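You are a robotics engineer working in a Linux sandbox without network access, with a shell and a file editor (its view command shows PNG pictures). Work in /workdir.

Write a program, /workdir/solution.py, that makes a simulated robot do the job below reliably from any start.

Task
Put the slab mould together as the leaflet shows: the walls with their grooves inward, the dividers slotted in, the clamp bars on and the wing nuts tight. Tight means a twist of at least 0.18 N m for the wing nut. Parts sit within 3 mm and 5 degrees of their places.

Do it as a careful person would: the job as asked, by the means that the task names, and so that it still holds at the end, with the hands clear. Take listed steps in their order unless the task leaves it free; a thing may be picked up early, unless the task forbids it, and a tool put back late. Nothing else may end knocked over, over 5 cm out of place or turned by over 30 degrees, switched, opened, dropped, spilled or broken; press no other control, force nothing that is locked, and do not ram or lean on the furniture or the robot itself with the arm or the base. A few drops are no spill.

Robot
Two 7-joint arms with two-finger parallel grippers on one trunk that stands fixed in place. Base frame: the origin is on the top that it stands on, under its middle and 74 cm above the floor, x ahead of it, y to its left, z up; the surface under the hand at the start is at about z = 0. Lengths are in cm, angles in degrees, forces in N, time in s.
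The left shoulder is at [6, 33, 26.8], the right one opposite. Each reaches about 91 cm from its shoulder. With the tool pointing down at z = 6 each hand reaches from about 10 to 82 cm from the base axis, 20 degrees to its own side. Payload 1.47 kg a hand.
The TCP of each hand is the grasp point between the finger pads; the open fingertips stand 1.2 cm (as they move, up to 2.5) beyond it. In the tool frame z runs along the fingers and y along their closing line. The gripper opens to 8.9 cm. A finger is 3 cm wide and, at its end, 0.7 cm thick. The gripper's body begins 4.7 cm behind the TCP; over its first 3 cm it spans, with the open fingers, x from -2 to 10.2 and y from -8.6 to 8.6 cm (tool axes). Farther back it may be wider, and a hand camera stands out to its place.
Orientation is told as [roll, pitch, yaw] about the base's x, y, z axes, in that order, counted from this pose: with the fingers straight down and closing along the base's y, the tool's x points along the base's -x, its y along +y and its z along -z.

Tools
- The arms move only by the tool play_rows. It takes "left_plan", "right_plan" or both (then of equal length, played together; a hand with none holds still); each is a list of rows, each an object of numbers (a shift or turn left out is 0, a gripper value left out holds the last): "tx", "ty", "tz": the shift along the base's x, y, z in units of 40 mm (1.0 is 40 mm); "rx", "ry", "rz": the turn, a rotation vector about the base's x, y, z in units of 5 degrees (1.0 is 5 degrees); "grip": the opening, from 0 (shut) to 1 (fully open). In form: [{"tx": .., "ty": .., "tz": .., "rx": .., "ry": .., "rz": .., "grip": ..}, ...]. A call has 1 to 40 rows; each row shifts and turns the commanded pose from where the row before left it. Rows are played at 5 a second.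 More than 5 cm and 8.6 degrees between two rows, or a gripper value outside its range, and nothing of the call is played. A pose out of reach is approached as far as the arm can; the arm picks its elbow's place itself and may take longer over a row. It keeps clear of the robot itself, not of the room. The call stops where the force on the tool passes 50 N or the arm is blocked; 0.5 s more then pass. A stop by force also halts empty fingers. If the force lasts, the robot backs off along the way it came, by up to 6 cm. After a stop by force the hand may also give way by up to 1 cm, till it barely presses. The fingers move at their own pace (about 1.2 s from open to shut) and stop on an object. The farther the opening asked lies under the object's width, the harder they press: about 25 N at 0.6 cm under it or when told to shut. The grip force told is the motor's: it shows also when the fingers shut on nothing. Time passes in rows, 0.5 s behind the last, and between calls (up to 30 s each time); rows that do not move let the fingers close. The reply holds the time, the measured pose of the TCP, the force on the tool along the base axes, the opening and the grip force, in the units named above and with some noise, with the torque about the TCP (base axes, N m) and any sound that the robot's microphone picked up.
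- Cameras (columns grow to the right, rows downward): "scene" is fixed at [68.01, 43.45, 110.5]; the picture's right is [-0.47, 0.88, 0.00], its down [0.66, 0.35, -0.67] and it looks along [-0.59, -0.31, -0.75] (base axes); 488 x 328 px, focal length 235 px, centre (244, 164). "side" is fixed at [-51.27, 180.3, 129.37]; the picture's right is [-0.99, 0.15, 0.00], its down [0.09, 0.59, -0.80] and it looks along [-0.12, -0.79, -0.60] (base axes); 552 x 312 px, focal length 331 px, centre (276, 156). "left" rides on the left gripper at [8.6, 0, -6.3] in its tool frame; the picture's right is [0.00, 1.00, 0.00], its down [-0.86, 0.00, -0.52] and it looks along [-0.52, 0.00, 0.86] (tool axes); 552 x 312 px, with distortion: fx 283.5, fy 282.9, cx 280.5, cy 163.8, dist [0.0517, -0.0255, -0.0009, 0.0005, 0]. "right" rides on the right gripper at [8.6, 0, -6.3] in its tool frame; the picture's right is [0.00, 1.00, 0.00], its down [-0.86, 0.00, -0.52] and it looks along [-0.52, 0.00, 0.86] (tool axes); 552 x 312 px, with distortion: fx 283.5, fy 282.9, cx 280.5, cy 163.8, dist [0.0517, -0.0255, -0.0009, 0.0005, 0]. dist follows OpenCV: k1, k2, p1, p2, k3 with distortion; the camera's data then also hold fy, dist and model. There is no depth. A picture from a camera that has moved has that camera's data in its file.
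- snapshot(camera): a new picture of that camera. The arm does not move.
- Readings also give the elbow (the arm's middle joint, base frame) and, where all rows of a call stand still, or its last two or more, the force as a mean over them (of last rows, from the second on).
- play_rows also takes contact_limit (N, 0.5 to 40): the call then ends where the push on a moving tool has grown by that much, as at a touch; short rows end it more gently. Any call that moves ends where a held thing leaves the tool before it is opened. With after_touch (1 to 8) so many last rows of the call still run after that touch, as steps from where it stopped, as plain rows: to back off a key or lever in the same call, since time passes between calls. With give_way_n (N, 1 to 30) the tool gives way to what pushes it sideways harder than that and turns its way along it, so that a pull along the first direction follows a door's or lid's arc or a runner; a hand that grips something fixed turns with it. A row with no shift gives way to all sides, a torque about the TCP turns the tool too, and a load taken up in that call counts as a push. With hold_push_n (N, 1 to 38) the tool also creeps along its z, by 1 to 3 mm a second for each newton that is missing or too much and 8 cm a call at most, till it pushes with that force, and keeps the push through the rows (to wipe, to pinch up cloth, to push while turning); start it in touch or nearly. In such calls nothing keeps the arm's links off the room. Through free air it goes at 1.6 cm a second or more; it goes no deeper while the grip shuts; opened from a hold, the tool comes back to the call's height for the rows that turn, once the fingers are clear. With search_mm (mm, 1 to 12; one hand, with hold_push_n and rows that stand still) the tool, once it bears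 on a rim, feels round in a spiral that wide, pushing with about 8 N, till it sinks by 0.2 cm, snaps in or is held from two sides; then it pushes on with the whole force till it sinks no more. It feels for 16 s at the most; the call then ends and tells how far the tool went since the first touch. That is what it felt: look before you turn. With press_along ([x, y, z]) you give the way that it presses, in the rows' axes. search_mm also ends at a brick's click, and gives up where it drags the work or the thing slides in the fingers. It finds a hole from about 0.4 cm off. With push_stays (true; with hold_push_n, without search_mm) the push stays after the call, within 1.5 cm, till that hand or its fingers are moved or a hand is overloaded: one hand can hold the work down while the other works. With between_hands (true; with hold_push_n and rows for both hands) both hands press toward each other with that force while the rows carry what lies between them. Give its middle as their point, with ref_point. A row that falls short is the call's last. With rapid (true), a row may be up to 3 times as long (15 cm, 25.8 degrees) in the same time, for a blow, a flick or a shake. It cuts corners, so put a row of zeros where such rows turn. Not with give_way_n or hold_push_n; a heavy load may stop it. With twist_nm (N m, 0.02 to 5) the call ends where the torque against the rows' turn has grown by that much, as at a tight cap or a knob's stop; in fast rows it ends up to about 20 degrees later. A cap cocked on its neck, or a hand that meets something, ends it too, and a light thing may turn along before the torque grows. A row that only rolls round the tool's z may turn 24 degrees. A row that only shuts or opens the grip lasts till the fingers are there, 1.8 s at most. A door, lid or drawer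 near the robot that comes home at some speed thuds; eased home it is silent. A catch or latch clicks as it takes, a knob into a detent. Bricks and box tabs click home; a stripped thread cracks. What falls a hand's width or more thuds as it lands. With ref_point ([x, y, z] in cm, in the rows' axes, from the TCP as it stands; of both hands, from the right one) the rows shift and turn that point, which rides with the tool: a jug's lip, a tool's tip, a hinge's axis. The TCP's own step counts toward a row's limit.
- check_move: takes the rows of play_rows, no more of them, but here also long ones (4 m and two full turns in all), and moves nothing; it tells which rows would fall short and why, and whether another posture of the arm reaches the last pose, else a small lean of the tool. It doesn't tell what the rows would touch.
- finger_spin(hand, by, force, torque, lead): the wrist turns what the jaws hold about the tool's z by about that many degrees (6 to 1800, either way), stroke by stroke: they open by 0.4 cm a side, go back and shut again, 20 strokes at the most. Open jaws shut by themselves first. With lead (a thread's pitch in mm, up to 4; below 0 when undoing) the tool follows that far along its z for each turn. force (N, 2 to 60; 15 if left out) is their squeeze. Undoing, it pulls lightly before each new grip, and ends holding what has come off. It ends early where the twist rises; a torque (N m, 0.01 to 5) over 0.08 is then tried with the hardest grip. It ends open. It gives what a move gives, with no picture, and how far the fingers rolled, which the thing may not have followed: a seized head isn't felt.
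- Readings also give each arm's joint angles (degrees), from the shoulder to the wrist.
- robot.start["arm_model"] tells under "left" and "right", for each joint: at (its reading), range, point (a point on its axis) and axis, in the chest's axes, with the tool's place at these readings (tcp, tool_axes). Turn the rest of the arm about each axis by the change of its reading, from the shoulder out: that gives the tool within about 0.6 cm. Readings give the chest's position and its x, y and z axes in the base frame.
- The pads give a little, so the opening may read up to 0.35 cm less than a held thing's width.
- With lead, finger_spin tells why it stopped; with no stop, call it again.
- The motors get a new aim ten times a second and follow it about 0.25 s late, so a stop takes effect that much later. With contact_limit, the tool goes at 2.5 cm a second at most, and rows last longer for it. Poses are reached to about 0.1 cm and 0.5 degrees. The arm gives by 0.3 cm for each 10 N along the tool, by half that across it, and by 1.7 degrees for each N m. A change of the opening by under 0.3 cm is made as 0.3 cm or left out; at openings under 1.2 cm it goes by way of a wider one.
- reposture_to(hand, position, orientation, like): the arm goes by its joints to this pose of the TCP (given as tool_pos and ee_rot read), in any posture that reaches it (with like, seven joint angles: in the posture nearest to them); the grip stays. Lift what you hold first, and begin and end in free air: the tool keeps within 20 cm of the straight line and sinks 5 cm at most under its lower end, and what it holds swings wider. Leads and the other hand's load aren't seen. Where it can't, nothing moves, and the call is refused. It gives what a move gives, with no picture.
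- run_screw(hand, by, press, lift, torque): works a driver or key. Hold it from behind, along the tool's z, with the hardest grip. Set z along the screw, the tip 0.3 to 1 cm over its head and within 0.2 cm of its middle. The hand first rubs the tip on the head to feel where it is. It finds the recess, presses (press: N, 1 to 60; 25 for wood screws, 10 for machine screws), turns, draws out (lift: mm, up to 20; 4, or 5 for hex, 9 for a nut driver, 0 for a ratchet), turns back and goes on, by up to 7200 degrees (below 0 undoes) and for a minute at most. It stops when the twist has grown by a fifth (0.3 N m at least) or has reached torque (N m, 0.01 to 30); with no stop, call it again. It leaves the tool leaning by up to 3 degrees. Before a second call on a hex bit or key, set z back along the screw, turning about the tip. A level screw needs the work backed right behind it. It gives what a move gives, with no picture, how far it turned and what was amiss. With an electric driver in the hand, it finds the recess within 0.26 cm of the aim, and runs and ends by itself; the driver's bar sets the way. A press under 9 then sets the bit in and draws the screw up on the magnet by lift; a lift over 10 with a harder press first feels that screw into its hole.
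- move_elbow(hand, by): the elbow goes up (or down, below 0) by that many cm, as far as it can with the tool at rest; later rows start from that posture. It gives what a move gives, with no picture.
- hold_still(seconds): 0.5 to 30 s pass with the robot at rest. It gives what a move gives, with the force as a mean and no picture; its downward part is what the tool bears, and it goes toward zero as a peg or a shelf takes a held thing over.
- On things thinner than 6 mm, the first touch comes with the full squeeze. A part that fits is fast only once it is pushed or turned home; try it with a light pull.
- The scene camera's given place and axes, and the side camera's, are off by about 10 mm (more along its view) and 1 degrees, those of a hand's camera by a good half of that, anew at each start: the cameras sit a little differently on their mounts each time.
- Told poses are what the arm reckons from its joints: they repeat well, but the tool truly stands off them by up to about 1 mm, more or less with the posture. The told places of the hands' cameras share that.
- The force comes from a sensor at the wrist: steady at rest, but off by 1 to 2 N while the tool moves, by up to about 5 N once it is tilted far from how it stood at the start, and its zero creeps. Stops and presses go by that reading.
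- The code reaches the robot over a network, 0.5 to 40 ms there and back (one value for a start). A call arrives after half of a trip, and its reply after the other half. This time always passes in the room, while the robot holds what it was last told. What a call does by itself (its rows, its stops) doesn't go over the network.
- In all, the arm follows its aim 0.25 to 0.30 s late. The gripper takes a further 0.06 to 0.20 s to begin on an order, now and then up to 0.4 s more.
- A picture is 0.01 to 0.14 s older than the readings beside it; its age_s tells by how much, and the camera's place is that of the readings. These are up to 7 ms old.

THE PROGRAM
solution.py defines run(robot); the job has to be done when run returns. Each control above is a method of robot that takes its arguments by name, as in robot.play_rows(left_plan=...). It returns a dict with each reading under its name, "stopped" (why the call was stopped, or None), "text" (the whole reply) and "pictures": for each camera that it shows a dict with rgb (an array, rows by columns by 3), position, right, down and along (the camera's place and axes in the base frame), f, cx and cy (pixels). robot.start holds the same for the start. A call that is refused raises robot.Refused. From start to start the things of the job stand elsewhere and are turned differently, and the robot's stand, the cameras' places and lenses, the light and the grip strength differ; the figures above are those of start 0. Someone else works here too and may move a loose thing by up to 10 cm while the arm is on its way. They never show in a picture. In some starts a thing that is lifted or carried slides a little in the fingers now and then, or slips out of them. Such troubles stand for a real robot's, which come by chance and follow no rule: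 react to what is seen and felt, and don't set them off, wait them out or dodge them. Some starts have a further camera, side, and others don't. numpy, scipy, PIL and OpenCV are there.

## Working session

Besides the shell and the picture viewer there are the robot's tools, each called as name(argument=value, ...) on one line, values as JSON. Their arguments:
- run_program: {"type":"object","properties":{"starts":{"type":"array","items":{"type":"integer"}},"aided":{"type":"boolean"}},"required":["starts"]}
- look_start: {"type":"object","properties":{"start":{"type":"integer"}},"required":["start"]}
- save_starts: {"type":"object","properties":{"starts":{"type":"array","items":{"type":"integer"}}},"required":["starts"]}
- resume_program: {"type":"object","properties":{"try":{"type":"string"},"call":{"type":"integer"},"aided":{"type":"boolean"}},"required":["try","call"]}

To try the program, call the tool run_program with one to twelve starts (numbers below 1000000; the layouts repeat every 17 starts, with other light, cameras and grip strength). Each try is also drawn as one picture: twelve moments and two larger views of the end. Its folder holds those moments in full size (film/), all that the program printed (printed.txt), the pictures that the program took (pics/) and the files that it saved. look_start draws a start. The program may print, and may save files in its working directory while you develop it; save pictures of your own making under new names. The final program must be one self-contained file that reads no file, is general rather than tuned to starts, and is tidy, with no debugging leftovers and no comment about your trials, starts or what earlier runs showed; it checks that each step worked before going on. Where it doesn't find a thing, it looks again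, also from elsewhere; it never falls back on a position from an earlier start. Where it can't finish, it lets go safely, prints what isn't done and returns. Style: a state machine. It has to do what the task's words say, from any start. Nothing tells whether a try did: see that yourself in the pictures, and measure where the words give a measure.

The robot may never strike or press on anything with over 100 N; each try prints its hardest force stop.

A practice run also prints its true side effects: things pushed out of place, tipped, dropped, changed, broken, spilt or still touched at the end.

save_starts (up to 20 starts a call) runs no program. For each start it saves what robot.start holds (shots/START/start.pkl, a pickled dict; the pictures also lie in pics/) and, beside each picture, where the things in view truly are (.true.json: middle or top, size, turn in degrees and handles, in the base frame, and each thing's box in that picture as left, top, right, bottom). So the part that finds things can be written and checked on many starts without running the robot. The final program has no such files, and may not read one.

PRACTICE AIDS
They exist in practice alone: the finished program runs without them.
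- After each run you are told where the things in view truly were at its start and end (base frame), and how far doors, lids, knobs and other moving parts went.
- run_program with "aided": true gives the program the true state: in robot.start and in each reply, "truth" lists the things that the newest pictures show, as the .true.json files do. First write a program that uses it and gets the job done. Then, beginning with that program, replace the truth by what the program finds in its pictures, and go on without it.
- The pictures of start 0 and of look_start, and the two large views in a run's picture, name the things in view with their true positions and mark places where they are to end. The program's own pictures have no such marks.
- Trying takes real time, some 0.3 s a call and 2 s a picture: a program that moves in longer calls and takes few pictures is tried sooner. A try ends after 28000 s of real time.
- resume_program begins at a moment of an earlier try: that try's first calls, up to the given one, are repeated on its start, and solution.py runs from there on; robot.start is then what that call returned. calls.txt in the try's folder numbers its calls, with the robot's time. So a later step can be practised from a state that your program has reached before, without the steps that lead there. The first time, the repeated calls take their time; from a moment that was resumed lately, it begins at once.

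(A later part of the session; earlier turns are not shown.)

```bash
cd /workdir && ls -la src && wc -l src/*.py && cat build.sh res.sh exp5.py devlog.py
```

```text
total 112
drwxr-xr-x 2 agent agent  4096 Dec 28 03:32 .
drwxr-xr-x 8 agent agent  4096 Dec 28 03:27 ..
-rw-r--r-- 1 agent agent  3103 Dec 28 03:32 a_head.py
-rw-r--r-- 1 agent agent  3847 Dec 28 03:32 b_boxes.py
-rw-r--r-- 1 agent agent 11341 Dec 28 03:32 c_arm.py
-rw-r--r-- 1 agent agent  7735 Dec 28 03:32 d_parts.py
-rw-r--r-- 1 agent agent  9959 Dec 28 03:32 e_camera.py
-rw-r--r-- 1 agent agent  9032 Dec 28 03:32 f_find.py
-rw-r--r-- 1 agent agent  6235 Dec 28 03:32 f_nuts.py
-rw-r--r-- 1 agent agent  4370 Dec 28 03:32 f_strays.py
-rw-r--r-- 1 agent agent  3588 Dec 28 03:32 fa_mould.py
-rw-r--r-- 1 agent agent  7546 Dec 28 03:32 g_room.py
-rw-r--r-- 1 agent agent 11580 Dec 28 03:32 ga_grips.py
-rw-r--r-- 1 agent agent 11340 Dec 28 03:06 h_job.py
  111 src/a_head.py
   82 src/b_boxes.py
  259 src/c_arm.py
  172 src/d_parts.py
  198 src/e_camera.py
  181 src/f_find.py
  113 src/f_nuts.py
   72 src/f_strays.py
   74 src/fa_mould.py
  153 src/g_room.py
  216 src/ga_grips.py
  224 src/h_job.py
 1855 total
#!/bin/bash
# usage: build.sh [extra dev files]; without extras: the final program (log lines stripped)
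cd /workdir
if [ $# -eq 0 ]; then cat src/*.py | grep -v '^\s*log(' > solution.py; else cat src/*.py "$@" > solution.py; fi
cat src/*.py > tmp/lib.py
#!/bin/bash
# usage: res.sh RUN CALL [exp]  -> solution.py that resumes there
cd /workdir; python - "$1" "$2" <<'P'
import pickle,sys
S=pickle.load(open(f'runs/{sys.argv[1]}/states.pkl','rb')); c=int(sys.argv[2])
open('tmp/resume.py','w').write(f'\nRESUME=({c},{S[c]!r})\n')
P
./build.sh devlog.py tmp/resume.py ${3:-exp5.py}

def run(robot):
    if RESUME: CALLS[0]=RESUME[0]; job,state=load_state(robot,RESUME[1])
    else: job=Job(robot); state=job.look_around
    t0=time.time()
    try:
        while state:
            save_state(job,state)
            TAG[0]=state.__name__; log('==',state.__name__,'call',CALLS[0],'real',round(time.time()-t0),'clock',job.arms[0].link.reading['clock'],'shot',len(SHOTS)); state=state()
        log('end',round(time.time()-t0),len(SHOTS))
    except Trouble as e: print('trouble',e)
    finally: dump(robot)


# ================= dev only
import pickle, time
np.set_printoptions(precision=3,suppress=True,linewidth=200)
OUT=open('out.txt','w')
def log(*a): print(*a,file=OUT,flush=True)
def st(tag,a): log(tag,a.hand,a.pose.p,a.read('ee_rot'),a.read('joint angles'),'F',a.read('contact_force'),'T',a.read('wrist_torque'),'w',a.opening,a.read('grasp_force'))
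SHOTS=[]; TAG=['']
_view=Room.view
def _v(self,arm):
    v=_view(self,arm); r=arm.link.reading
    SHOTS.append(dict(hand=arm.hand,tag=TAG[0],picture=r['pictures'][arm.hand],reading={k:x for k,x in r.items() if k not in('pictures','text')})); v.number=len(SHOTS)-1
    return v
Room.view=_v
_ti=Trouble.__init__
def _t(self,*a): log('   TROUBLE',*a); Exception.__init__(self,*a)
Trouble.__init__=_t
_rep=Arm.reposture
def _r(self,goal): log('   reposture',self.hand,self.read('joint angles')); _rep(self,goal)
Arm.reposture=_r
def dump(robot): pickle.dump(dict(shots=SHOTS,start={k:v for k,v in robot.start.items() if k!='pictures'}),open('shots.pkl','wb'))
_arr=Arm.arrive
def _a(self,rows,goal):
    j=self.read('joint angles')
    try: _arr(self,rows,goal)
    except Trouble:
        log('     from',j,'goal',goal.p,self.chain.solve(goal,True)); st('     at',self); log('     ',self.link.reading['text'][-300:].replace('\n',' | ')); raise
Arm.arrive=_a
import io, base64, zlib
CALLS=[0]
_call=Link.call
def _c(self,name,**k):
    r=_call(self,name,**k); CALLS[0]+=1; return r
Link.call=_c
def _named():
    d={k:v for k,v in globals().items() if isinstance(v,(type,Kind)) and getattr(v,'__module__','')==Kind.__module__}
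    return d
class _P(pickle.Pickler):
    def persistent_id(s,o):
        if isinstance(o,Link): return 'link'
        if isinstance(o,View): return 'view'
        return s.names.get(id(o))
def save_state(job,state):
    f=io.BytesIO(); p=_P(f); p.names={id(v):k for k,v in _named().items()}; p.dump((job,state.__name__))
    STATES[CALLS[0]]=base64.b64encode(zlib.compress(f.getvalue())).decode()
STATES={}
def load_state(robot,text):
    link=Link(robot)
    class U(pickle.Unpickler):
        def persistent_load(s,k): return link if k=='link' else None if k=='view' else globals()[k]
    job,name=U(io.BytesIO(zlib.decompress(base64.b64decode(text)))).load()
    job.views=[]
    return job,getattr(job,name)
def dump(robot):
    pickle.dump(dict(shots=SHOTS,start={k:v for k,v in robot.start.items() if k!='pictures'}),open('shots.pkl','wb'))
    pickle.dump(STATES,open('states.pkl','wb'))
RESUME=None
```

```bash
cd /workdir && cat src/a_head.py src/b_boxes.py src/c_arm.py
```

```text
"""Assembles the slab mould: long walls, short walls, dividers, clamp bars and wing nuts.

Lengths are in cm and angles in degrees. The job runs as a state machine (class Job).
"""
import contextlib
import functools
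import itertools
import math

import cv2
import numpy as np
from scipy.spatial.transform import Rotation

HANDS = ("left", "right")
X, Y, Z = np.eye(3)
TOOL_DOWN = np.diag([-1.0, 1.0, -1.0])


class Trouble(Exception):
    """A step did not work; the state machine decides how to go on."""


class Missing(Trouble):
    """A part is not where it was thought to be; it was last known near a point."""

    def __init__(self, text, kind, point):
        super().__init__(text)
        self.kind, self.point = kind, point


# ---------------------------------------------------------------- poses

def spin(vector):
    """Rotation matrix of a rotation vector in degrees."""
    return cv2.Rodrigues(np.radians(np.asarray(vector, float)))[0]


def spin_of(matrix):
    """Rotation vector in degrees of a rotation matrix."""
    return Rotation.from_matrix(matrix).as_rotvec(degrees=True)


def wrap(angle, period=360.0):
    return (angle + period / 2) % period - period / 2


def heading(vector):
    return math.degrees(math.atan2(vector[1], vector[0]))


def direction(angle):
    return np.array([math.cos(math.radians(angle)), math.sin(math.radians(angle)), 0.0])


def unit(vector):
    return vector / np.linalg.norm(vector)


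class Pose:
    """A rigid placement: position p and axes R (as columns)."""

    def __init__(self, p=(0, 0, 0), R=None):
        self.p = np.array(p, float)
        self.R = np.eye(3) if R is None else np.array(R, float)

    def __matmul__(self, other):
        return Pose(self.p + self.R @ other.p, self.R @ other.R)

    def __call__(self, points):
        return np.asarray(points, float) @ self.R.T + self.p

    def local(self, points):
        return (np.asarray(points, float) - self.p) @ self.R

    def inv(self):
        return Pose(-self.p @ self.R, self.R.T)

    def moved(self, shift):
        return Pose(self.p + shift, self.R)

    def raised(self, height):
        return self.moved(height * Z)

    def backed(self, distance):
        """This pose, drawn back along its own z."""
        return self.moved(-distance * self.R[:, 2])

    def at_height(self, height):
        return self.raised(height - self.p[2])

    def turned(self, vector, about=None):
        """This pose turned by a rotation vector (outer axes) about a point."""
        about = self.p if about is None else np.asarray(about, float)
        turn = spin(vector)
        return Pose(about + turn @ (self.p - about), turn @ self.R)

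    def gap(self, other):
        """Shift and turn (outer axes) that lead from this pose to the other."""
        return other.p - self.p, spin_of(other.R @ self.R.T)

    @property
    def yaw(self):
        return heading(self.R[:, 0])


def flat(x, y, z=0.0, yaw=0.0):
    return Pose((x, y, z), spin(yaw * Z))


def tool_axes(yaw, pitch=0.0, roll=0.0):
    return spin(yaw * Z) @ spin(pitch * Y) @ spin(roll * X) @ TOOL_DOWN


# ---------------------------------------------------------------- boxes

class Boxes:
    """A set of boxes in any orientation; they stand for all that can hide or hit something."""

    def __init__(self, centres=(), axes=(), halves=()):
        self.centres = np.reshape(centres, (-1, 3)).astype(float)
        self.axes = np.reshape(axes, (-1, 3, 3)).astype(float)
        self.halves = np.reshape(halves, (-1, 3)).astype(float)

    @staticmethod
    def spanning(*spans):
        """Upright boxes, each given as (x0, x1, y0, y1, z0, z1)."""
        ends = np.reshape(spans, (-1, 3, 2))
        return Boxes(ends.mean(2), [np.eye(3)] * len(ends), np.abs(ends[..., 1] - ends[..., 0]) / 2)

    @staticmethod
    def rod(start, end, radius, overhang=0.0):
        along = unit(end - start)
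        across = unit(np.cross(along, X if abs(along[2]) > 0.9 else Z))
        return Boxes((start + end) / 2, np.c_[along, across, np.cross(along, across)],
                     (np.linalg.norm(end - start) / 2 + overhang, radius, radius))

    @staticmethod
    def column(x, y, radius, low, high):
        """A round column, as three boxes that make a hexagon."""
        return Boxes([(x, y, (low + high) / 2)] * 3, [spin(60 * turn * Z) for turn in range(3)],
                     [(radius, 0.58 * radius, (high - low) / 2)] * 3)

    def __add__(self, other):
        return Boxes(np.r_[self.centres, other.centres], np.r_[self.axes, other.axes],
                     np.r_[self.halves, other.halves])

    def placed(self, pose):
        return Boxes(pose(self.centres), pose.R @ self.axes, self.halves)

    def grown(self, margin):
        return Boxes(self.centres, self.axes, self.halves + margin)

    def above(self, height):
        """The boxes that reach over a height."""
        tall = self.corners()[..., 2].max(1) > height
        return Boxes(self.centres[tall], self.axes[tall], self.halves[tall])

    def corners(self):
        signs = np.array([(x, y, z) for x in (-1, 1) for y in (-1, 1) for z in (-1, 1)])
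        return self.centres[:, None] + (signs * self.halves[:, None]) @ self.axes.transpose(0, 2, 1)

    def distance(self, other):
        """Lower bound of the gap between two sets (separating axes); below 0 they overlap."""
        if not len(self.centres) or not len(other.centres):
            return math.inf
        ours, theirs = np.broadcast_arrays(self.axes.transpose(0, 2, 1)[:, None],
                                           other.axes.transpose(0, 2, 1)[None])
        crossed = np.cross(ours[:, :, :, None], theirs[:, :, None]).reshape(*ours.shape[:2], 9, 3)
        lengths = np.linalg.norm(crossed, axis=3, keepdims=True)
        tests = np.concatenate([ours, theirs, np.where(lengths > 1e-3, crossed / np.maximum(lengths, 1e-3), Z)], 2)
        apart = np.abs(tests @ (other.centres[None] - self.centres[:, None])[..., None])
        apart -= np.abs(tests @ self.axes[:, None]) @ self.halves[:, None, :, None]
        apart -= np.abs(tests @ other.axes[None]) @ other.halves[None, :, :, None]
        return float(apart.max(2).min())

    def hide(self, points, eye, slack=0.0):
        """Which points lie behind a box as seen from the eye, by more than the slack."""
        rays = points - eye
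        last = 1 - slack / np.linalg.norm(rays, axis=1)
        hidden = np.zeros(len(points), bool)
        for centre, axes, half in zip(self.centres, self.axes, self.halves):
            start, way = (eye - centre) @ axes, rays @ axes + 1e-9
            low, high = (-half - start) / way, (half - start) / way
            enter, leave = np.minimum(low, high).max(1), np.maximum(low, high).min(1)
            hidden |= (enter < leave) & (enter > 0) & (enter < last)
        return hidden


def joined(sets):
    return sum(sets, Boxes())


BENCH = Boxes.spanning((-200, 200, -200, 200, -10, -0.25))

# ---------------------------------------------------------------- arms

FULL_OPEN = 8.87
CAMERA_AT = np.array([8.6, 0.0, -6.3])
CAMERA_SLANT = 31.2
CAMERA_ALONG = spin(-CAMERA_SLANT * Y) @ Z


def finger_reach(opening):
    """How far the fingertips stand beyond the TCP at this opening."""
    return float(np.interp(opening, [0, 1.3, 2.7, 4.0, 5.0, 6.2, 7.5, 8.87],
                           [2.47, 2.53, 2.52, 2.44, 2.32, 2.09, 1.73, 1.24]))


def finger_boxes(opening):
    tip, pad, spans = finger_reach(opening), opening / 2, []
    for side in (1, -1):
        spans += [(-1.55, 1.55, side * pad, side * (pad + 0.7), tip - 5.0, tip),
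                  (-1.0, 1.0, side * pad, side * (pad + 1.3), tip - 5.0, tip - 1.1),
                  (-1.7, 1.7, side * max(pad - 0.3, 0), side * (pad + 3.0), -4.7, tip - 4.3)]
    return Boxes.spanning(*spans)


def gripper_boxes(opening, body_margin=0.0):
    """The fingers, the gripper's body and the camera, in the tool's frame."""
    knuckle = 6.2 + 0.27 * opening
    return finger_boxes(opening) + Boxes.spanning(
        (-2.0, 2.0, -knuckle, knuckle, -9.5, -4.7), (-3.8, 3.8, -5.6, 5.6, -17.0, -6.0),
        (3.8, 10.2, -2.0, 2.0, -10.5, -4.7)).grown(body_margin)


class Chain:
    """Kinematics of one arm."""

    def __init__(self, model, chest):
        self.zero = np.array(model["at"], float)
        self.limits = np.array(model["range"], float)
        self.points = chest(model["point"])
        self.axes = np.array(model["axis"], float) @ chest.R.T
        self.axes /= np.linalg.norm(self.axes, axis=1)[:, None]
        axes = Rotation.from_matrix(np.array(model["tool_axes"], float).T).as_matrix()
        self.tool = chest @ Pose(model["tcp"], axes)
        self.shoulder = self.points[0]
        self.sense = np.sign(self.axes[0, 2])

    def frames(self, joints):
        """The tool's pose, and a point and the axis of every joint."""
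        R, p = np.eye(3), np.zeros(3)
        points, axes = [], []
        for point, axis, angle in zip(self.points, self.axes, joints - self.zero):
            points.append(R @ point + p)
            axes.append(R @ axis)
            R = R @ spin(axis * angle)
            p = points[-1] - R @ point
        return Pose(p, R) @ self.tool, np.array(points), np.array(axes)

    def links(self, joints):
        """Boxes around the upper arm, the forearm and the wrist."""
        tool, points, _ = self.frames(joints)
        return (Boxes.rod(points[1], points[2], 8.0, 5.0) + Boxes.rod(points[3], points[4], 7.5, 5.0)
                + Boxes.rod(points[4], points[6], 5.5, 4.5) + Boxes.rod(points[6], tool(-16 * Z), 4.2))

    def solve(self, pose, loosely=False):
        """Elbow-up joint angles for a tool pose, or None where it is out of reach."""
        azimuth = heading(pose.p - 25 * pose.R[:, 2] - self.shoulder)
        side = pose.R[:, 1]
        roll = (heading(side) - 90 - azimuth) % 360 if abs(side[2]) < 0.7 else \
            (heading(-pose.R[:, 0]) - azimuth) % 360
        joints = np.array([self.sense * azimuth, 0, 0, 115, 0, 65, self.sense * (180 - roll)])
        free = [0, 1, 3, 4, 5, 6]
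        for _ in range(40):
            tool, points, axes = self.frames(joints)
            shift, turn = tool.gap(pose)
            error = np.r_[shift, 20 * np.radians(turn)]
            if np.linalg.norm(error) < 0.02:
                joints[6] = wrap(joints[6])
                return joints if loosely or self.margin(joints) > 0 else None
            jacobian = np.c_[np.cross(axes, tool.p - points), 20 * axes].T[:, free]
            step = np.degrees(jacobian.T @ np.linalg.solve(jacobian @ jacobian.T + 0.3 * np.eye(6), error))
            joints[free] += step * min(1.0, 20 / np.abs(step).max())
        return None

    def margin(self, joints):
        """Degrees left to the nearest joint limit or to the stretched elbow."""
        return min((joints - self.limits[:, 0]).min(), (self.limits[:, 1] - joints).min(), joints[3] - 27)


def row(shift=(0, 0, 0), turn=(0, 0, 0), opening=None):
    values = dict(zip(("tx", "ty", "tz", "rx", "ry", "rz"),
                      [float(v) / 4 for v in shift] + [float(v) / 5 for v in turn]))
    if opening is not None:
        values["grip"] = float(np.clip(opening / FULL_OPEN, 0, 1))
    return values


def rows_between(start, end, step=3.0, turn_step=7.5):
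    shift, turn = start.gap(end)
    count = max(1, math.ceil(max(np.linalg.norm(shift) / step, np.linalg.norm(turn) / turn_step)))
    return [row(shift / count, turn / count)] * count


class Link:
    """The robot and its newest readings."""

    def __init__(self, robot):
        self.robot = robot
        self.reading = dict(robot.start)

    def call(self, name, **arguments):
        try:
            reply = getattr(self.robot, name)(**arguments)
        except self.robot.Refused as refusal:
            raise Trouble(f"{name} was refused: {refusal}") from None
        self.reading.update(reply)
        return reply


class Arm:
    """Moves of one hand."""

    def __init__(self, link, hand):
        self.link, self.hand = link, hand
        start = link.robot.start
        chest = Pose(start["chest position"], Rotation.from_matrix(np.array(start["chest axes"]).T).as_matrix())
        self.chain = Chain(start["arm_model"][hand], chest)
        self.pedestal = Boxes.column(*self.chain.shoulder[:2], 6.4, 0, 1.5) + \
            Boxes.column(*self.chain.shoulder[:2], 5.0, 0, 15) + Boxes.column(*self.chain.shoulder[:2], 7.5, 15, 33)
        self.held, self.held_width = None, 0.0
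        self.eye = Eye()

    def read(self, name):
        return np.array(self.link.reading[f"{self.hand}_{name}"], float)

    @property
    def pose(self):
        turn = Rotation.from_euler("xyz", self.read("ee_rot"), degrees=True).as_matrix()
        return Pose(self.read("tool_pos"), turn @ TOOL_DOWN)

    @property
    def opening(self):
        return float(self.read("gripper_width"))

    @property
    def hand_boxes(self):
        """The gripper and what it holds, in the tool's frame."""
        return gripper_boxes(self.opening) + (self.held.boxes if self.held else Boxes())

    @property
    def boxes(self):
        """The whole arm as it stands now."""
        return self.pedestal + self.chain.links(self.read("joint angles")) + self.hand_boxes.placed(self.pose)

    def check_hold(self, stopped=None):
        if self.held and (self.opening < self.held_width / 2 or "left the tool" in (stopped or "")):
            kind, self.held = self.held.kind, None
            raise Missing(f"the {kind.name} slipped out of the {self.hand} hand", kind, self.pose.p)

    def play(self, rows, **options):
        """Plays rows; returns why they were stopped, or None."""
        for first in range(0, len(rows), 40):
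            stopped = self.link.call("play_rows", **{f"{self.hand}_plan": rows[first:first + 40]}, **options)["stopped"]
            self.check_hold(stopped)
            if stopped:
                return stopped
        return None

    def arrive(self, rows, goal):
        stopped = self.play(rows + [row()])
        shift, turn = self.pose.gap(goal)
        if stopped or np.linalg.norm(shift) > 0.6 or np.linalg.norm(turn) > 2:
            raise Trouble(f"the {self.hand} hand did not arrive: {stopped or 'it fell short'}")

    def line(self, goal, step=3.0):
        """A straight move through free air."""
        self.follow([goal], step)

    def follow(self, path, step=3.0):
        """Moves through a list of poses in free air."""
        legs = zip([self.pose] + path, path)
        self.arrive([each for start, end in legs for each in rows_between(start, end, step)], path[-1])

    def straighten(self):
        """Brings the elbow back over the arm where it has wandered off sideways."""
        plain = self.chain.solve(self.pose)
        if plain is not None:
            elbows = [self.chain.frames(joints)[1][2:4] for joints in (plain, self.read("joint angles"))]
            if np.linalg.norm(elbows[0] - elbows[1], axis=1).max() > 4:
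                self.reposture(self.pose)

    def reposture(self, goal):
        """Goes to a pose by the joints, into the elbow-up posture."""
        joints = self.chain.solve(goal)
        if joints is None:
            raise Trouble(f"a pose is out of the {self.hand} hand's reach")
        angles = Rotation.from_matrix(goal.R @ TOOL_DOWN).as_euler("xyz", degrees=True)
        self.link.call("reposture_to", hand=self.hand, position=goal.p.tolist(),
                       orientation=angles.tolist(), like=joints.tolist())
        self.check_hold()

    def set_opening(self, opening):
        self.held = None
        self.play([row(opening=opening), row(), row()])
        return self.opening

    def shut(self):
        """Shuts the fingers; returns the width of what they hold."""
        self.play([row(opening=0)] + [row()] * 3)
        return self.opening

    def take(self, thing):
        """Notes a thing as held; the pads have centred it and turned it square to them."""
        pose = self.pose.inv() @ thing.pose
        side = max(np.r_[pose.R.T, -pose.R.T], key=lambda axis: axis[1])
        pose = pose.turned(np.degrees(np.cross(side, Y)), about=2 * Z)
        self.held = Thing(thing.kind, pose.moved(-pose(thing.kind.middle)[1] * Y))
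        self.held_width = self.opening

    @property
    def load(self):
        """The held part where it is in the room."""
        return Thing(self.held.kind, self.pose @ self.held.pose)

    def wrench(self):
        """Force and torque on the tool at rest."""
        self.play([row()] * 3)
        return self.read("contact_force"), self.read("wrist_torque")

    def feel(self, shift, limit=3.0, step=0.15):
        """Moves until the tool touches something; tells whether it did."""
        shift = np.asarray(shift, float)
        count = max(1, math.ceil(np.linalg.norm(shift) / step))
        return self.play([row(shift / count)] * count, contact_limit=limit) is not None

    def settle(self, goal, reach=0.03, turn=0.09, tilt=0.13):
        """Brings the tool very near a pose.

        The arm comes to rest up to half a control step from its aim, and differently after each
        little excursion; so it makes excursions until the reading is good.
        """
        stages = ((lambda s, t: np.linalg.norm(t[:2]) < tilt, np.zeros(3), goal.R @ [0.9, 0.9, 0]),
                  (lambda s, t: abs(t[2]) < turn, np.zeros(3), 1.3 * Z),
                  (lambda s, t: np.linalg.norm(s[:2]) < reach and abs(s[2]) < 0.08, 0.5 * Z, np.zeros(3)))
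        for stage, (good, away, twist) in enumerate(stages):
            for attempt in range(14):
                shift, angles = self.pose.gap(goal)
                if good(shift, angles):
                    break
                gain = 1.0 if attempt == 0 else 0.45
                angles = angles * ([1, 1, 1], [0, 0, 1], [0, 0, 0])[stage]
                lift = away if stage else 0.3 * Z
                self.play([row(lift + gain * shift, twist + gain * angles), row(-lift, -twist), row()])


def looking_at(point, distance, yaw, slant):
    """The tool pose from which the hand camera looks at a point, so many degrees off the vertical."""
    R = tool_axes(yaw, CAMERA_SLANT - slant)
    return Pose(np.asarray(point, float) - R @ (CAMERA_AT + distance * CAMERA_ALONG), R)
```

```bash
cd /workdir && cat src/d_parts.py src/e_camera.py
```

```text
# ---------------------------------------------------------------- the parts

PLATE_TOP = 2.0
FLOOR_TOP = 2.6
RIM = 7.0
STUD_TOP = 9.4
STUDS = [(x, y) for x in (9.0, -9.0) for y in (11.0, -11.0)]
HOLDER_TOP = 0.8
GROOVE_DEPTH = 0.4
CELL = 2.87

# Mixes of red, green and blue in which a top face is brighter than what lies beside it.
WHITE_TINT = np.array([0.0, 0.3, 1.0])
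WOOD_TINT = np.array([1.0, 0.0, -0.6])
BLUE_TINT = np.array([-1.2, 1.0, 0.7])
RED_TINT = np.array([1.0, -1.0, 0.0])


def sides_of(corners):
    return zip(corners, corners[1:] + corners[:1])


def rectangle(x0, x1, y0, y1):
    return [(x0, y0), (x1, y0), (x1, y1), (x0, y1)]


class Outline:
    """Points along the edges of faces that are level in a frame.

    Each face is (corners anticlockwise, z, depth of its flank, tint, radius of its edges).
    The gaps are points at which a groove or a slot breaks the faces.
    """

    def __init__(self, faces, frame=Pose(), gaps=()):
        samples = []
        for corners, z, *looks in faces:
            for start, end in sides_of(corners):
                start, end = frame(np.r_[start, z]), frame(np.r_[end, z])
                length, along = np.linalg.norm(end - start), unit(end - start)
                count = max(1, round(length / (0.06 if length < 1.5 else 0.15 if length < 3 else 0.25)))
                for at in (np.arange(count) + 0.5) * length / count:
                    samples.append((start + at * along, along, min(at, length - at), *looks))
        self.points, self.along, self.inset, self.depth, self.tint, self.radius = map(np.array, zip(*samples))
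        self.normal = frame.R[:, 2]
        self.gaps = frame(np.reshape(gaps, (-1, 3)))
        self.outward = np.cross(self.along, self.normal)

    def seen_from(self, eye):
        """Where the rounded edges show to an eye."""
        rays = eye - self.points
        angle = np.minimum(np.arctan2(rays @ self.normal, -(rays * self.outward).sum(1)), 1.15)[:, None]
        return self.points - self.radius[:, None] * ((1 - np.sin(angle)) * self.outward
                                                     + (1 - np.cos(angle)) * self.normal)


def prism(loops, thickness, tint, frame, gaps=(), radius=0.07):
    """Outlines of the four long sides of a flat shape, whose loops lie in a frame's middle plane."""
    half, outlines = max(y for _, y in loops[0]), []
    for _ in range(2):
        outlines.append(Outline([(loop, thickness / 2, thickness, tint, radius) for loop in loops], frame,
                                [(x, y, thickness / 2) for x, y in gaps]))
        runs = [rectangle(end[0], start[0], -thickness / 2, thickness / 2)
                for start, end in sides_of(loops[0]) if start[1] == end[1] == half]
        outlines.append(Outline([(run, half, 2 * half, tint, radius) for run in runs], frame @ Pose(R=spin(-90 * X)),
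                                [(x, share * thickness, half) for x, y in gaps if y > 0 for share in (-0.2, 0.2)]))
        loops = [[(x, -y) for x, y in loop[::-1]] for loop in loops]
        gaps = [(x, -y) for x, y in gaps]
        frame = frame @ Pose(R=spin(180 * X))
    return outlines


def notched(length, width, thickness, notches, depth, tint, frame):
    """Outlines of a block with notches, given as (place, width), in its +y side."""
    top = width / 2
    corners = [(-length / 2, top), (-length / 2, -top), (length / 2, -top), (length / 2, top)]
    for place, gap in sorted(notches, reverse=True):
        high, low = place + gap / 2, place - gap / 2
        corners += [(high, top), (high, top - depth), (low, top - depth), (low, top)]
    gaps = [(place, top - share * depth) for place, _ in notches for share in (0.4, 0.6)]
    return prism([corners], thickness, tint, frame, gaps)


class Kind:
    """The shape of a part: x along its length, z up, the origin in the middle of its foot."""

    def __init__(self, name, size, outlines, half_turns=(), boxes=None, grooves=()):
        self.name, self.outlines, self.grooves = name, outlines, grooves
        self.size = np.array(size, float)
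        self.length, self.width, self.height = size
        self.middle = self.height / 2 * Z
        self.boxes = boxes or Boxes(self.middle, np.eye(3), self.size / 2)
        self.symmetries = [Pose()] + [Pose().turned(180 * axis, self.middle) for axis in half_turns]


def wall(name, length, grooves):
    """A wall whose grooves face its +y."""
    outlines = notched(length, 1.2, 5.0, grooves, GROOVE_DEPTH, WOOD_TINT, Pose(2.5 * Z))
    return Kind(name, (length, 1.2, 5.0), outlines, [Y],
                grooves=[(place, 0.6 - GROOVE_DEPTH, 0) for place, _ in grooves])


def divider(name, length, slots, slots_face):
    frame = Pose(2.2 * Z, spin(90 * slots_face * X))
    outlines = notched(length, 4.4, 0.4, [(place, 0.52) for place in slots], 2.2, BLUE_TINT, frame)
    return Kind(name, (length, 0.4, 4.4), outlines, [Z])


def clamp_bar():
    holes = [[(x + 0.33 * math.cos(a), -0.33 * math.sin(a)) for a in np.arange(12) * math.pi / 6] for x in (-11, 11)]
    shape = rectangle(-12.2, 12.2, -1.1, 1.1)
    return Kind("clamp bar", (24.4, 2.2, 1.2), prism([shape] + holes, 1.2, RED_TINT, Pose(0.6 * Z)), [X, Y, Z])


def wing_nut():
    boxes = Boxes.spanning((-0.8, 0.8, -0.75, 0.75, 0, 1.1), (-1.77, 1.77, -0.18, 0.18, 0.5, 2.1))
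    return Kind("wing nut", (3.54, 0.37, 2.1), [], [Z], boxes)


def nut_pieces():
    """Corners of a wing nut's hub and of its two wings."""
    wing = [(0.75, 0.3), (1.2, 0.3), (1.72, 0.62), (1.76, 1.85), (1.5, 2.1), (1.0, 2.1), (0.85, 1.9), (0.6, 1.1)]
    hub = [radius * direction(angle) + z * Z for radius, z in ((0.87, 0), (0.6, 1.1)) for angle in range(0, 360, 45)]
    return np.array([hub] + [[(side * x, y, z) for x, z in wing for y in (0.16, -0.16)] for side in (1, -1)])


def mould_base():
    ledges = [(-7.475, 7.475, y - 0.38, y + 0.38) for y in (-9.845, 9.845)]
    ledges += [(x - 0.44, x + 0.44, y - 0.98, y + 0.98) for x in (-11.315, 11.315) for y in (-8.8, 8.8)]
    levels = [((-12.165, 12.165, -12.36, 12.36), 0.0, PLATE_TOP, WOOD_TINT, 0.15),
              ((-8.345, 8.345, -8.145, 8.145), PLATE_TOP, FLOOR_TOP, WHITE_TINT, 0.07)]
    levels += [(ledge, PLATE_TOP, PLATE_TOP + 0.8, WOOD_TINT, 0.07) for ledge in ledges]
    spans = [span + (low, high) for span, low, high, _, _ in levels]
    spans += [(x - 0.3, x + 0.3, y - 0.3, y + 0.3, PLATE_TOP, STUD_TOP) for x, y in STUDS]
    faces = [(rectangle(*span), high, high - low, tint, radius) for span, low, high, tint, radius in levels]
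    return Kind("base", (24.4, 24.8, PLATE_TOP), [Outline(faces)], [Z], Boxes.spanning(*spans))


BASE = mould_base()
LONG_WALL = wall("long wall", 21.6, [(-9.0, 1.32), (-CELL, 0.52), (CELL, 0.52), (9.0, 1.32)])
SHORT_WALL = wall("short wall", 17.08, [(0.0, 0.52)])
TWO_SLOT = divider("two-slot divider", 17.48, [-CELL, CELL], 1)
ONE_SLOT = divider("one-slot divider", 17.08, [0.0], -1)
BAR = clamp_bar()
NUT = wing_nut()
NUT_PIECES = nut_pieces()


class Thing:
    """A part, where it is, and the views in which it was found there."""

    def __init__(self, kind, pose):
        self.kind, self.pose = kind, pose
        self.views = []

    def relabel(self):
        """Of the poses that look the same, takes the most upright one."""
        self.pose = max((self.pose @ each for each in self.kind.symmetries), key=lambda pose: round(pose.R[2, 2], 3))

    @property
    def boxes(self):
        return self.kind.boxes.placed(self.pose)

    @property
    def middle(self):
        return self.pose(self.kind.middle)

    @property
    def outline(self):
        """The outline of the side that faces up."""
        return max(self.kind.outlines, key=lambda outline: self.pose.R[2] @ outline.normal)


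# ---------------------------------------------------------------- pictures

class Eye:
    """What has been learnt about a hand's camera: how it sits on its mount, and its colour cast."""

    def __init__(self):
        self.error = np.zeros(6)
        self.balance = np.ones(3, np.float32)

    @property
    def correction(self):
        return Pose(self.error[:3], spin(self.error[3:]))


class View:
    """One picture of a hand's camera, with the robot's parts that stood in its way."""

    def __init__(self, picture, eye, robot_boxes):
        self.rgb = np.asarray(picture["rgb"], np.uint8)
        self.eye, self.robot_boxes = eye, robot_boxes
        axes = np.c_[picture["right"], picture["down"], picture["along"]]
        self.told = Pose(picture["position"], Rotation.from_matrix(axes).as_matrix())
        self.focal = np.array([picture["f"], picture.get("fy", picture["f"])], float)
        self.centre = np.array([picture["cx"], picture["cy"]], float) - 0.5
        self.lens = np.array(picture.get("dist", np.zeros(5)), float)
        self.size = np.array(self.rgb.shape[1::-1])

    @property
    def pose(self):
        return self.told @ self.eye.correction

    def colours(self, blur=0.7):
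        return cv2.GaussianBlur(self.rgb * self.eye.balance, (0, 0), blur)

    def project(self, points):
        """Pixels of points; those behind the camera or far off its axis land outside the picture."""
        local = self.pose.local(points)
        x, y = np.moveaxis(local[..., :2] / np.maximum(local[..., 2:], 1e-3), -1, 0)
        k1, k2, p1, p2, k3 = self.lens
        r2 = np.minimum(x * x + y * y, 2.0)
        gain = 1 + r2 * (k1 + r2 * (k2 + r2 * k3))
        bent = np.stack([x * gain + 2 * p1 * x * y + p2 * (r2 + 2 * x * x),
                         y * gain + 2 * p2 * x * y + p1 * (r2 + 2 * y * y)], -1)
        return np.where((r2 < 2.0)[..., None], bent * self.focal + self.centre, -1000.0)

    def within(self, pixels, border=2.0):
        return ((pixels > border) & (pixels < self.size - 1 - border)).all(-1)

    def free_mask(self, others=Boxes()):
        """1 where neither the robot nor one of the other boxes is in the picture."""
        mask = np.pad(np.ones(self.size[::-1] - 4, np.float32), 2)
        for corners in self.pose.local((self.robot_boxes + others).corners()):
            front, back = corners[corners[:, 2] > 0.5], corners[corners[:, 2] <= 0.5]
            if len(front):
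                cuts = [a + (b - a) * (a[2] - 0.5) / (a[2] - b[2]) for a in front for b in back]
                points = np.vstack([front] + cuts)
                pixels = points[:, :2] / points[:, 2:] * self.focal * 1.015 + self.centre
                cv2.fillConvexPoly(mask, cv2.convexHull(pixels.round().astype(np.int32)), 0.0)
        return mask


def sample(image, pixels, how=cv2.INTER_LINEAR):
    """Values of an image at pixels given as a table (rows, columns, 2)."""
    return cv2.remap(image, pixels.astype(np.float32), None, how)


# ---------------------------------------------------------------- fitting edges

GLARE = 0.17  # pixels by which a bright face seems larger than it is


class Match:
    """The edges in a view that lie nearest to a thing's outline."""

    def __init__(self, view, colours, thing, blockers, reach):
        outline, camera = thing.outline, view.pose
        edges = outline.seen_from(thing.pose.local(camera.p))
        points = thing.pose(edges)
        at = view.project(points)
        along = view.project(thing.pose(edges + 0.05 * outline.along)) - at
        scale = np.linalg.norm(along, axis=1) / 0.05 + 1e-9
        along /= 0.05 * scale[:, None]
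        normal = along[:, ::-1] * [-1, 1]
        outward = view.project(thing.pose(edges + 0.05 * outline.outward)) - at
        normal *= np.sign((normal * outward).sum(1))[:, None]
        foot = view.project(thing.pose(edges - outline.depth[:, None] * outline.normal))
        flank = ((foot - at) * normal).sum(1)
        usable = view.within(at, reach + 3) & ((flank < 0.3) | (flank > 4) | (scale > 15))
        usable &= (outline.inset * scale > 2) | (outline.inset > 0.08) & (scale > 12) & (outline.inset * scale > 1.2)
        keep = np.flatnonzero(usable)
        blockers = blockers + view.robot_boxes + thing.boxes.grown(-0.03)
        keep = keep[~blockers.hide(thing.pose(outline.points[keep]), camera.p)]
        self.index, self.points = keep, points[keep]
        self.crosswise = np.abs(outline.along[keep, 0]) < 0.7
        self.offset, self.strength = self._search(colours, at[keep], normal[keep], along[keep],
                                                  outline.tint[keep], reach)
        local, normal = camera.local(self.points), normal[keep]
        pull = np.c_[normal, -(normal * local[:, :2]).sum(1) / local[:, 2]] * view.focal[0] / local[:, 2:]
        self.pull = pull @ camera.R.T

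    @staticmethod
    def _search(colours, at, normal, along, tint, reach):
        """Offset in pixels and strength of the best step across each point."""
        if not len(at):
            return np.zeros(0), np.zeros(0)
        offsets = np.arange(-round(2 * reach) - 2, round(2 * reach) + 3) / 2
        line = at[:, None] + offsets[:, None] * normal[:, None]
        profile = sum(sample(colours, line + side * along[:, None], cv2.INTER_CUBIC) for side in (-1, 0, 1)) / 3
        step = profile[:, :-2] - profile[:, 2:]
        size = np.linalg.norm(step, axis=2) * ((step * tint[:, None]).sum(2) > 0)
        before, peak, after = size[:, :-2], size[:, 1:-1], size[:, 2:]
        offsets = offsets[2:-2]
        merit = peak * ((peak >= before) & (peak > after) & (before > 0) & (after > 0))
        best = np.arange(len(at)), np.argmax(merit * np.exp(-(offsets / reach) ** 2), 1)
        bend = np.minimum(before[best] - 2 * peak[best] + after[best], -1e-6)
        between = np.clip(0.25 * (before[best] - after[best]) / bend, -0.5, 0.5)
        return offsets[best[1]] + between - GLARE, merit[best]

    @property
    def hits(self):
        return (np.abs(self.offset) < 0.8) & (self.strength > 3)

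    def rates(self, centre, axes):
        """How the outline's pixels move with a shift (cm) and a turn (degrees) in these axes."""
        return np.c_[self.pull @ axes, np.radians(np.cross(self.points - centre, self.pull)) @ axes]


class Group:
    """Things that a fit moves as one, and how far they may be off: 3 shifts and 3 turns in given axes."""

    def __init__(self, things, doubt, frame=None):
        self.things, self.doubt = list(things), np.maximum(np.array(doubt, float), 1e-4)
        self.frame = frame or self.things[0].pose
        self.total = np.zeros(6)
        self.seen, self.hits = np.zeros((2, 2))
        self.spread = self.doubt

    def move(self, step):
        motion = self.frame @ Pose(step[:3], spin(step[3:])) @ self.frame.inv()
        for thing in self.things:
            thing.pose = motion @ thing.pose
        self.total += step

    @property
    def quality(self):
        """Share of the outline in sight that was found in its place."""
        return self.hits.sum() / max(self.seen.sum(), 20)

    @property
    def ends_quality(self):
        """The same for the edges that run across, which alone tell the place lengthwise."""
        return (self.hits[1] + 1) / (self.seen[1] + 2)


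RESTING = (1.0, 1.0, 0.0, 0.0, 0.0, 4.0)
MOUNT_DOUBT = np.array([0.6, 0.6, 1.2, 0.7, 0.7, 0.7])
COARSE, FINE = (7, 5, 3, 2, 1.5), (3, 2, 1.5)


def fit(views, groups, scenery=(), eyes=(), reaches=COARSE):
    """Moves the groups, and corrects the eyes, till the outlines lie on the edges in the views."""
    pictures = [view.colours() for view in views]
    moving = [thing for group in groups for thing in group.things]
    everything = moving + [thing for thing in scenery if thing not in moving]
    doubt = np.concatenate([group.doubt for group in groups] + [MOUNT_DOUBT] * len(eyes))
    for reach in reaches:
        tables, offsets, weights = [], [], []
        for place, group in enumerate(groups):
            group.seen, group.hits = np.zeros((2, 2))
            for thing in (thing for thing in group.things if thing.kind.outlines):
                blockers = joined(other.boxes for other in everything if other is not thing).grown(0.15)
                for view, colours in zip(views, pictures):
                    match = Match(view, colours, thing, blockers, reach)
                    table = np.zeros((len(match.points), len(doubt)))
                    table[:, 6 * place:6 * place + 6] = match.rates(group.frame.p, group.frame.R)
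                    if view.eye in eyes:
                        first = 6 * (len(groups) + eyes.index(view.eye))
                        table[:, first:first + 6] = -match.rates(view.pose.p, view.pose.R)
                    tables.append(table)
                    offsets.append(match.offset)
                    weights.append(np.clip((match.strength - 2) / 8, 0, 1) / 0.5 ** 2)
                    group.seen += np.bincount(match.crosswise, minlength=2)
                    group.hits += np.bincount(match.crosswise, match.hits, 2)
        table, offset, weight = np.vstack(tables), np.concatenate(offsets), np.concatenate(weights)
        total = np.concatenate([group.total for group in groups] + [eye.error for eye in eyes])
        step = np.zeros(len(doubt))
        for scale in np.geomspace(reach, reach / 5, 5):
            trust = weight / (1 + ((offset - table @ step) / scale) ** 2)
            normal = table.T @ (table * trust[:, None]) + np.diag(doubt ** -2)
            step = np.linalg.solve(normal, table.T @ (trust * offset) - total / doubt ** 2)
        spread = np.sqrt(np.diag(np.linalg.inv(normal))).reshape(-1, 6)
        for group, own, own_spread in zip(groups, step.reshape(-1, 6), spread):
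            group.move(own)
            group.spread = own_spread
        for eye, own in zip(eyes, step.reshape(-1, 6)[len(groups):]):
            eye.error = eye.error + own
```

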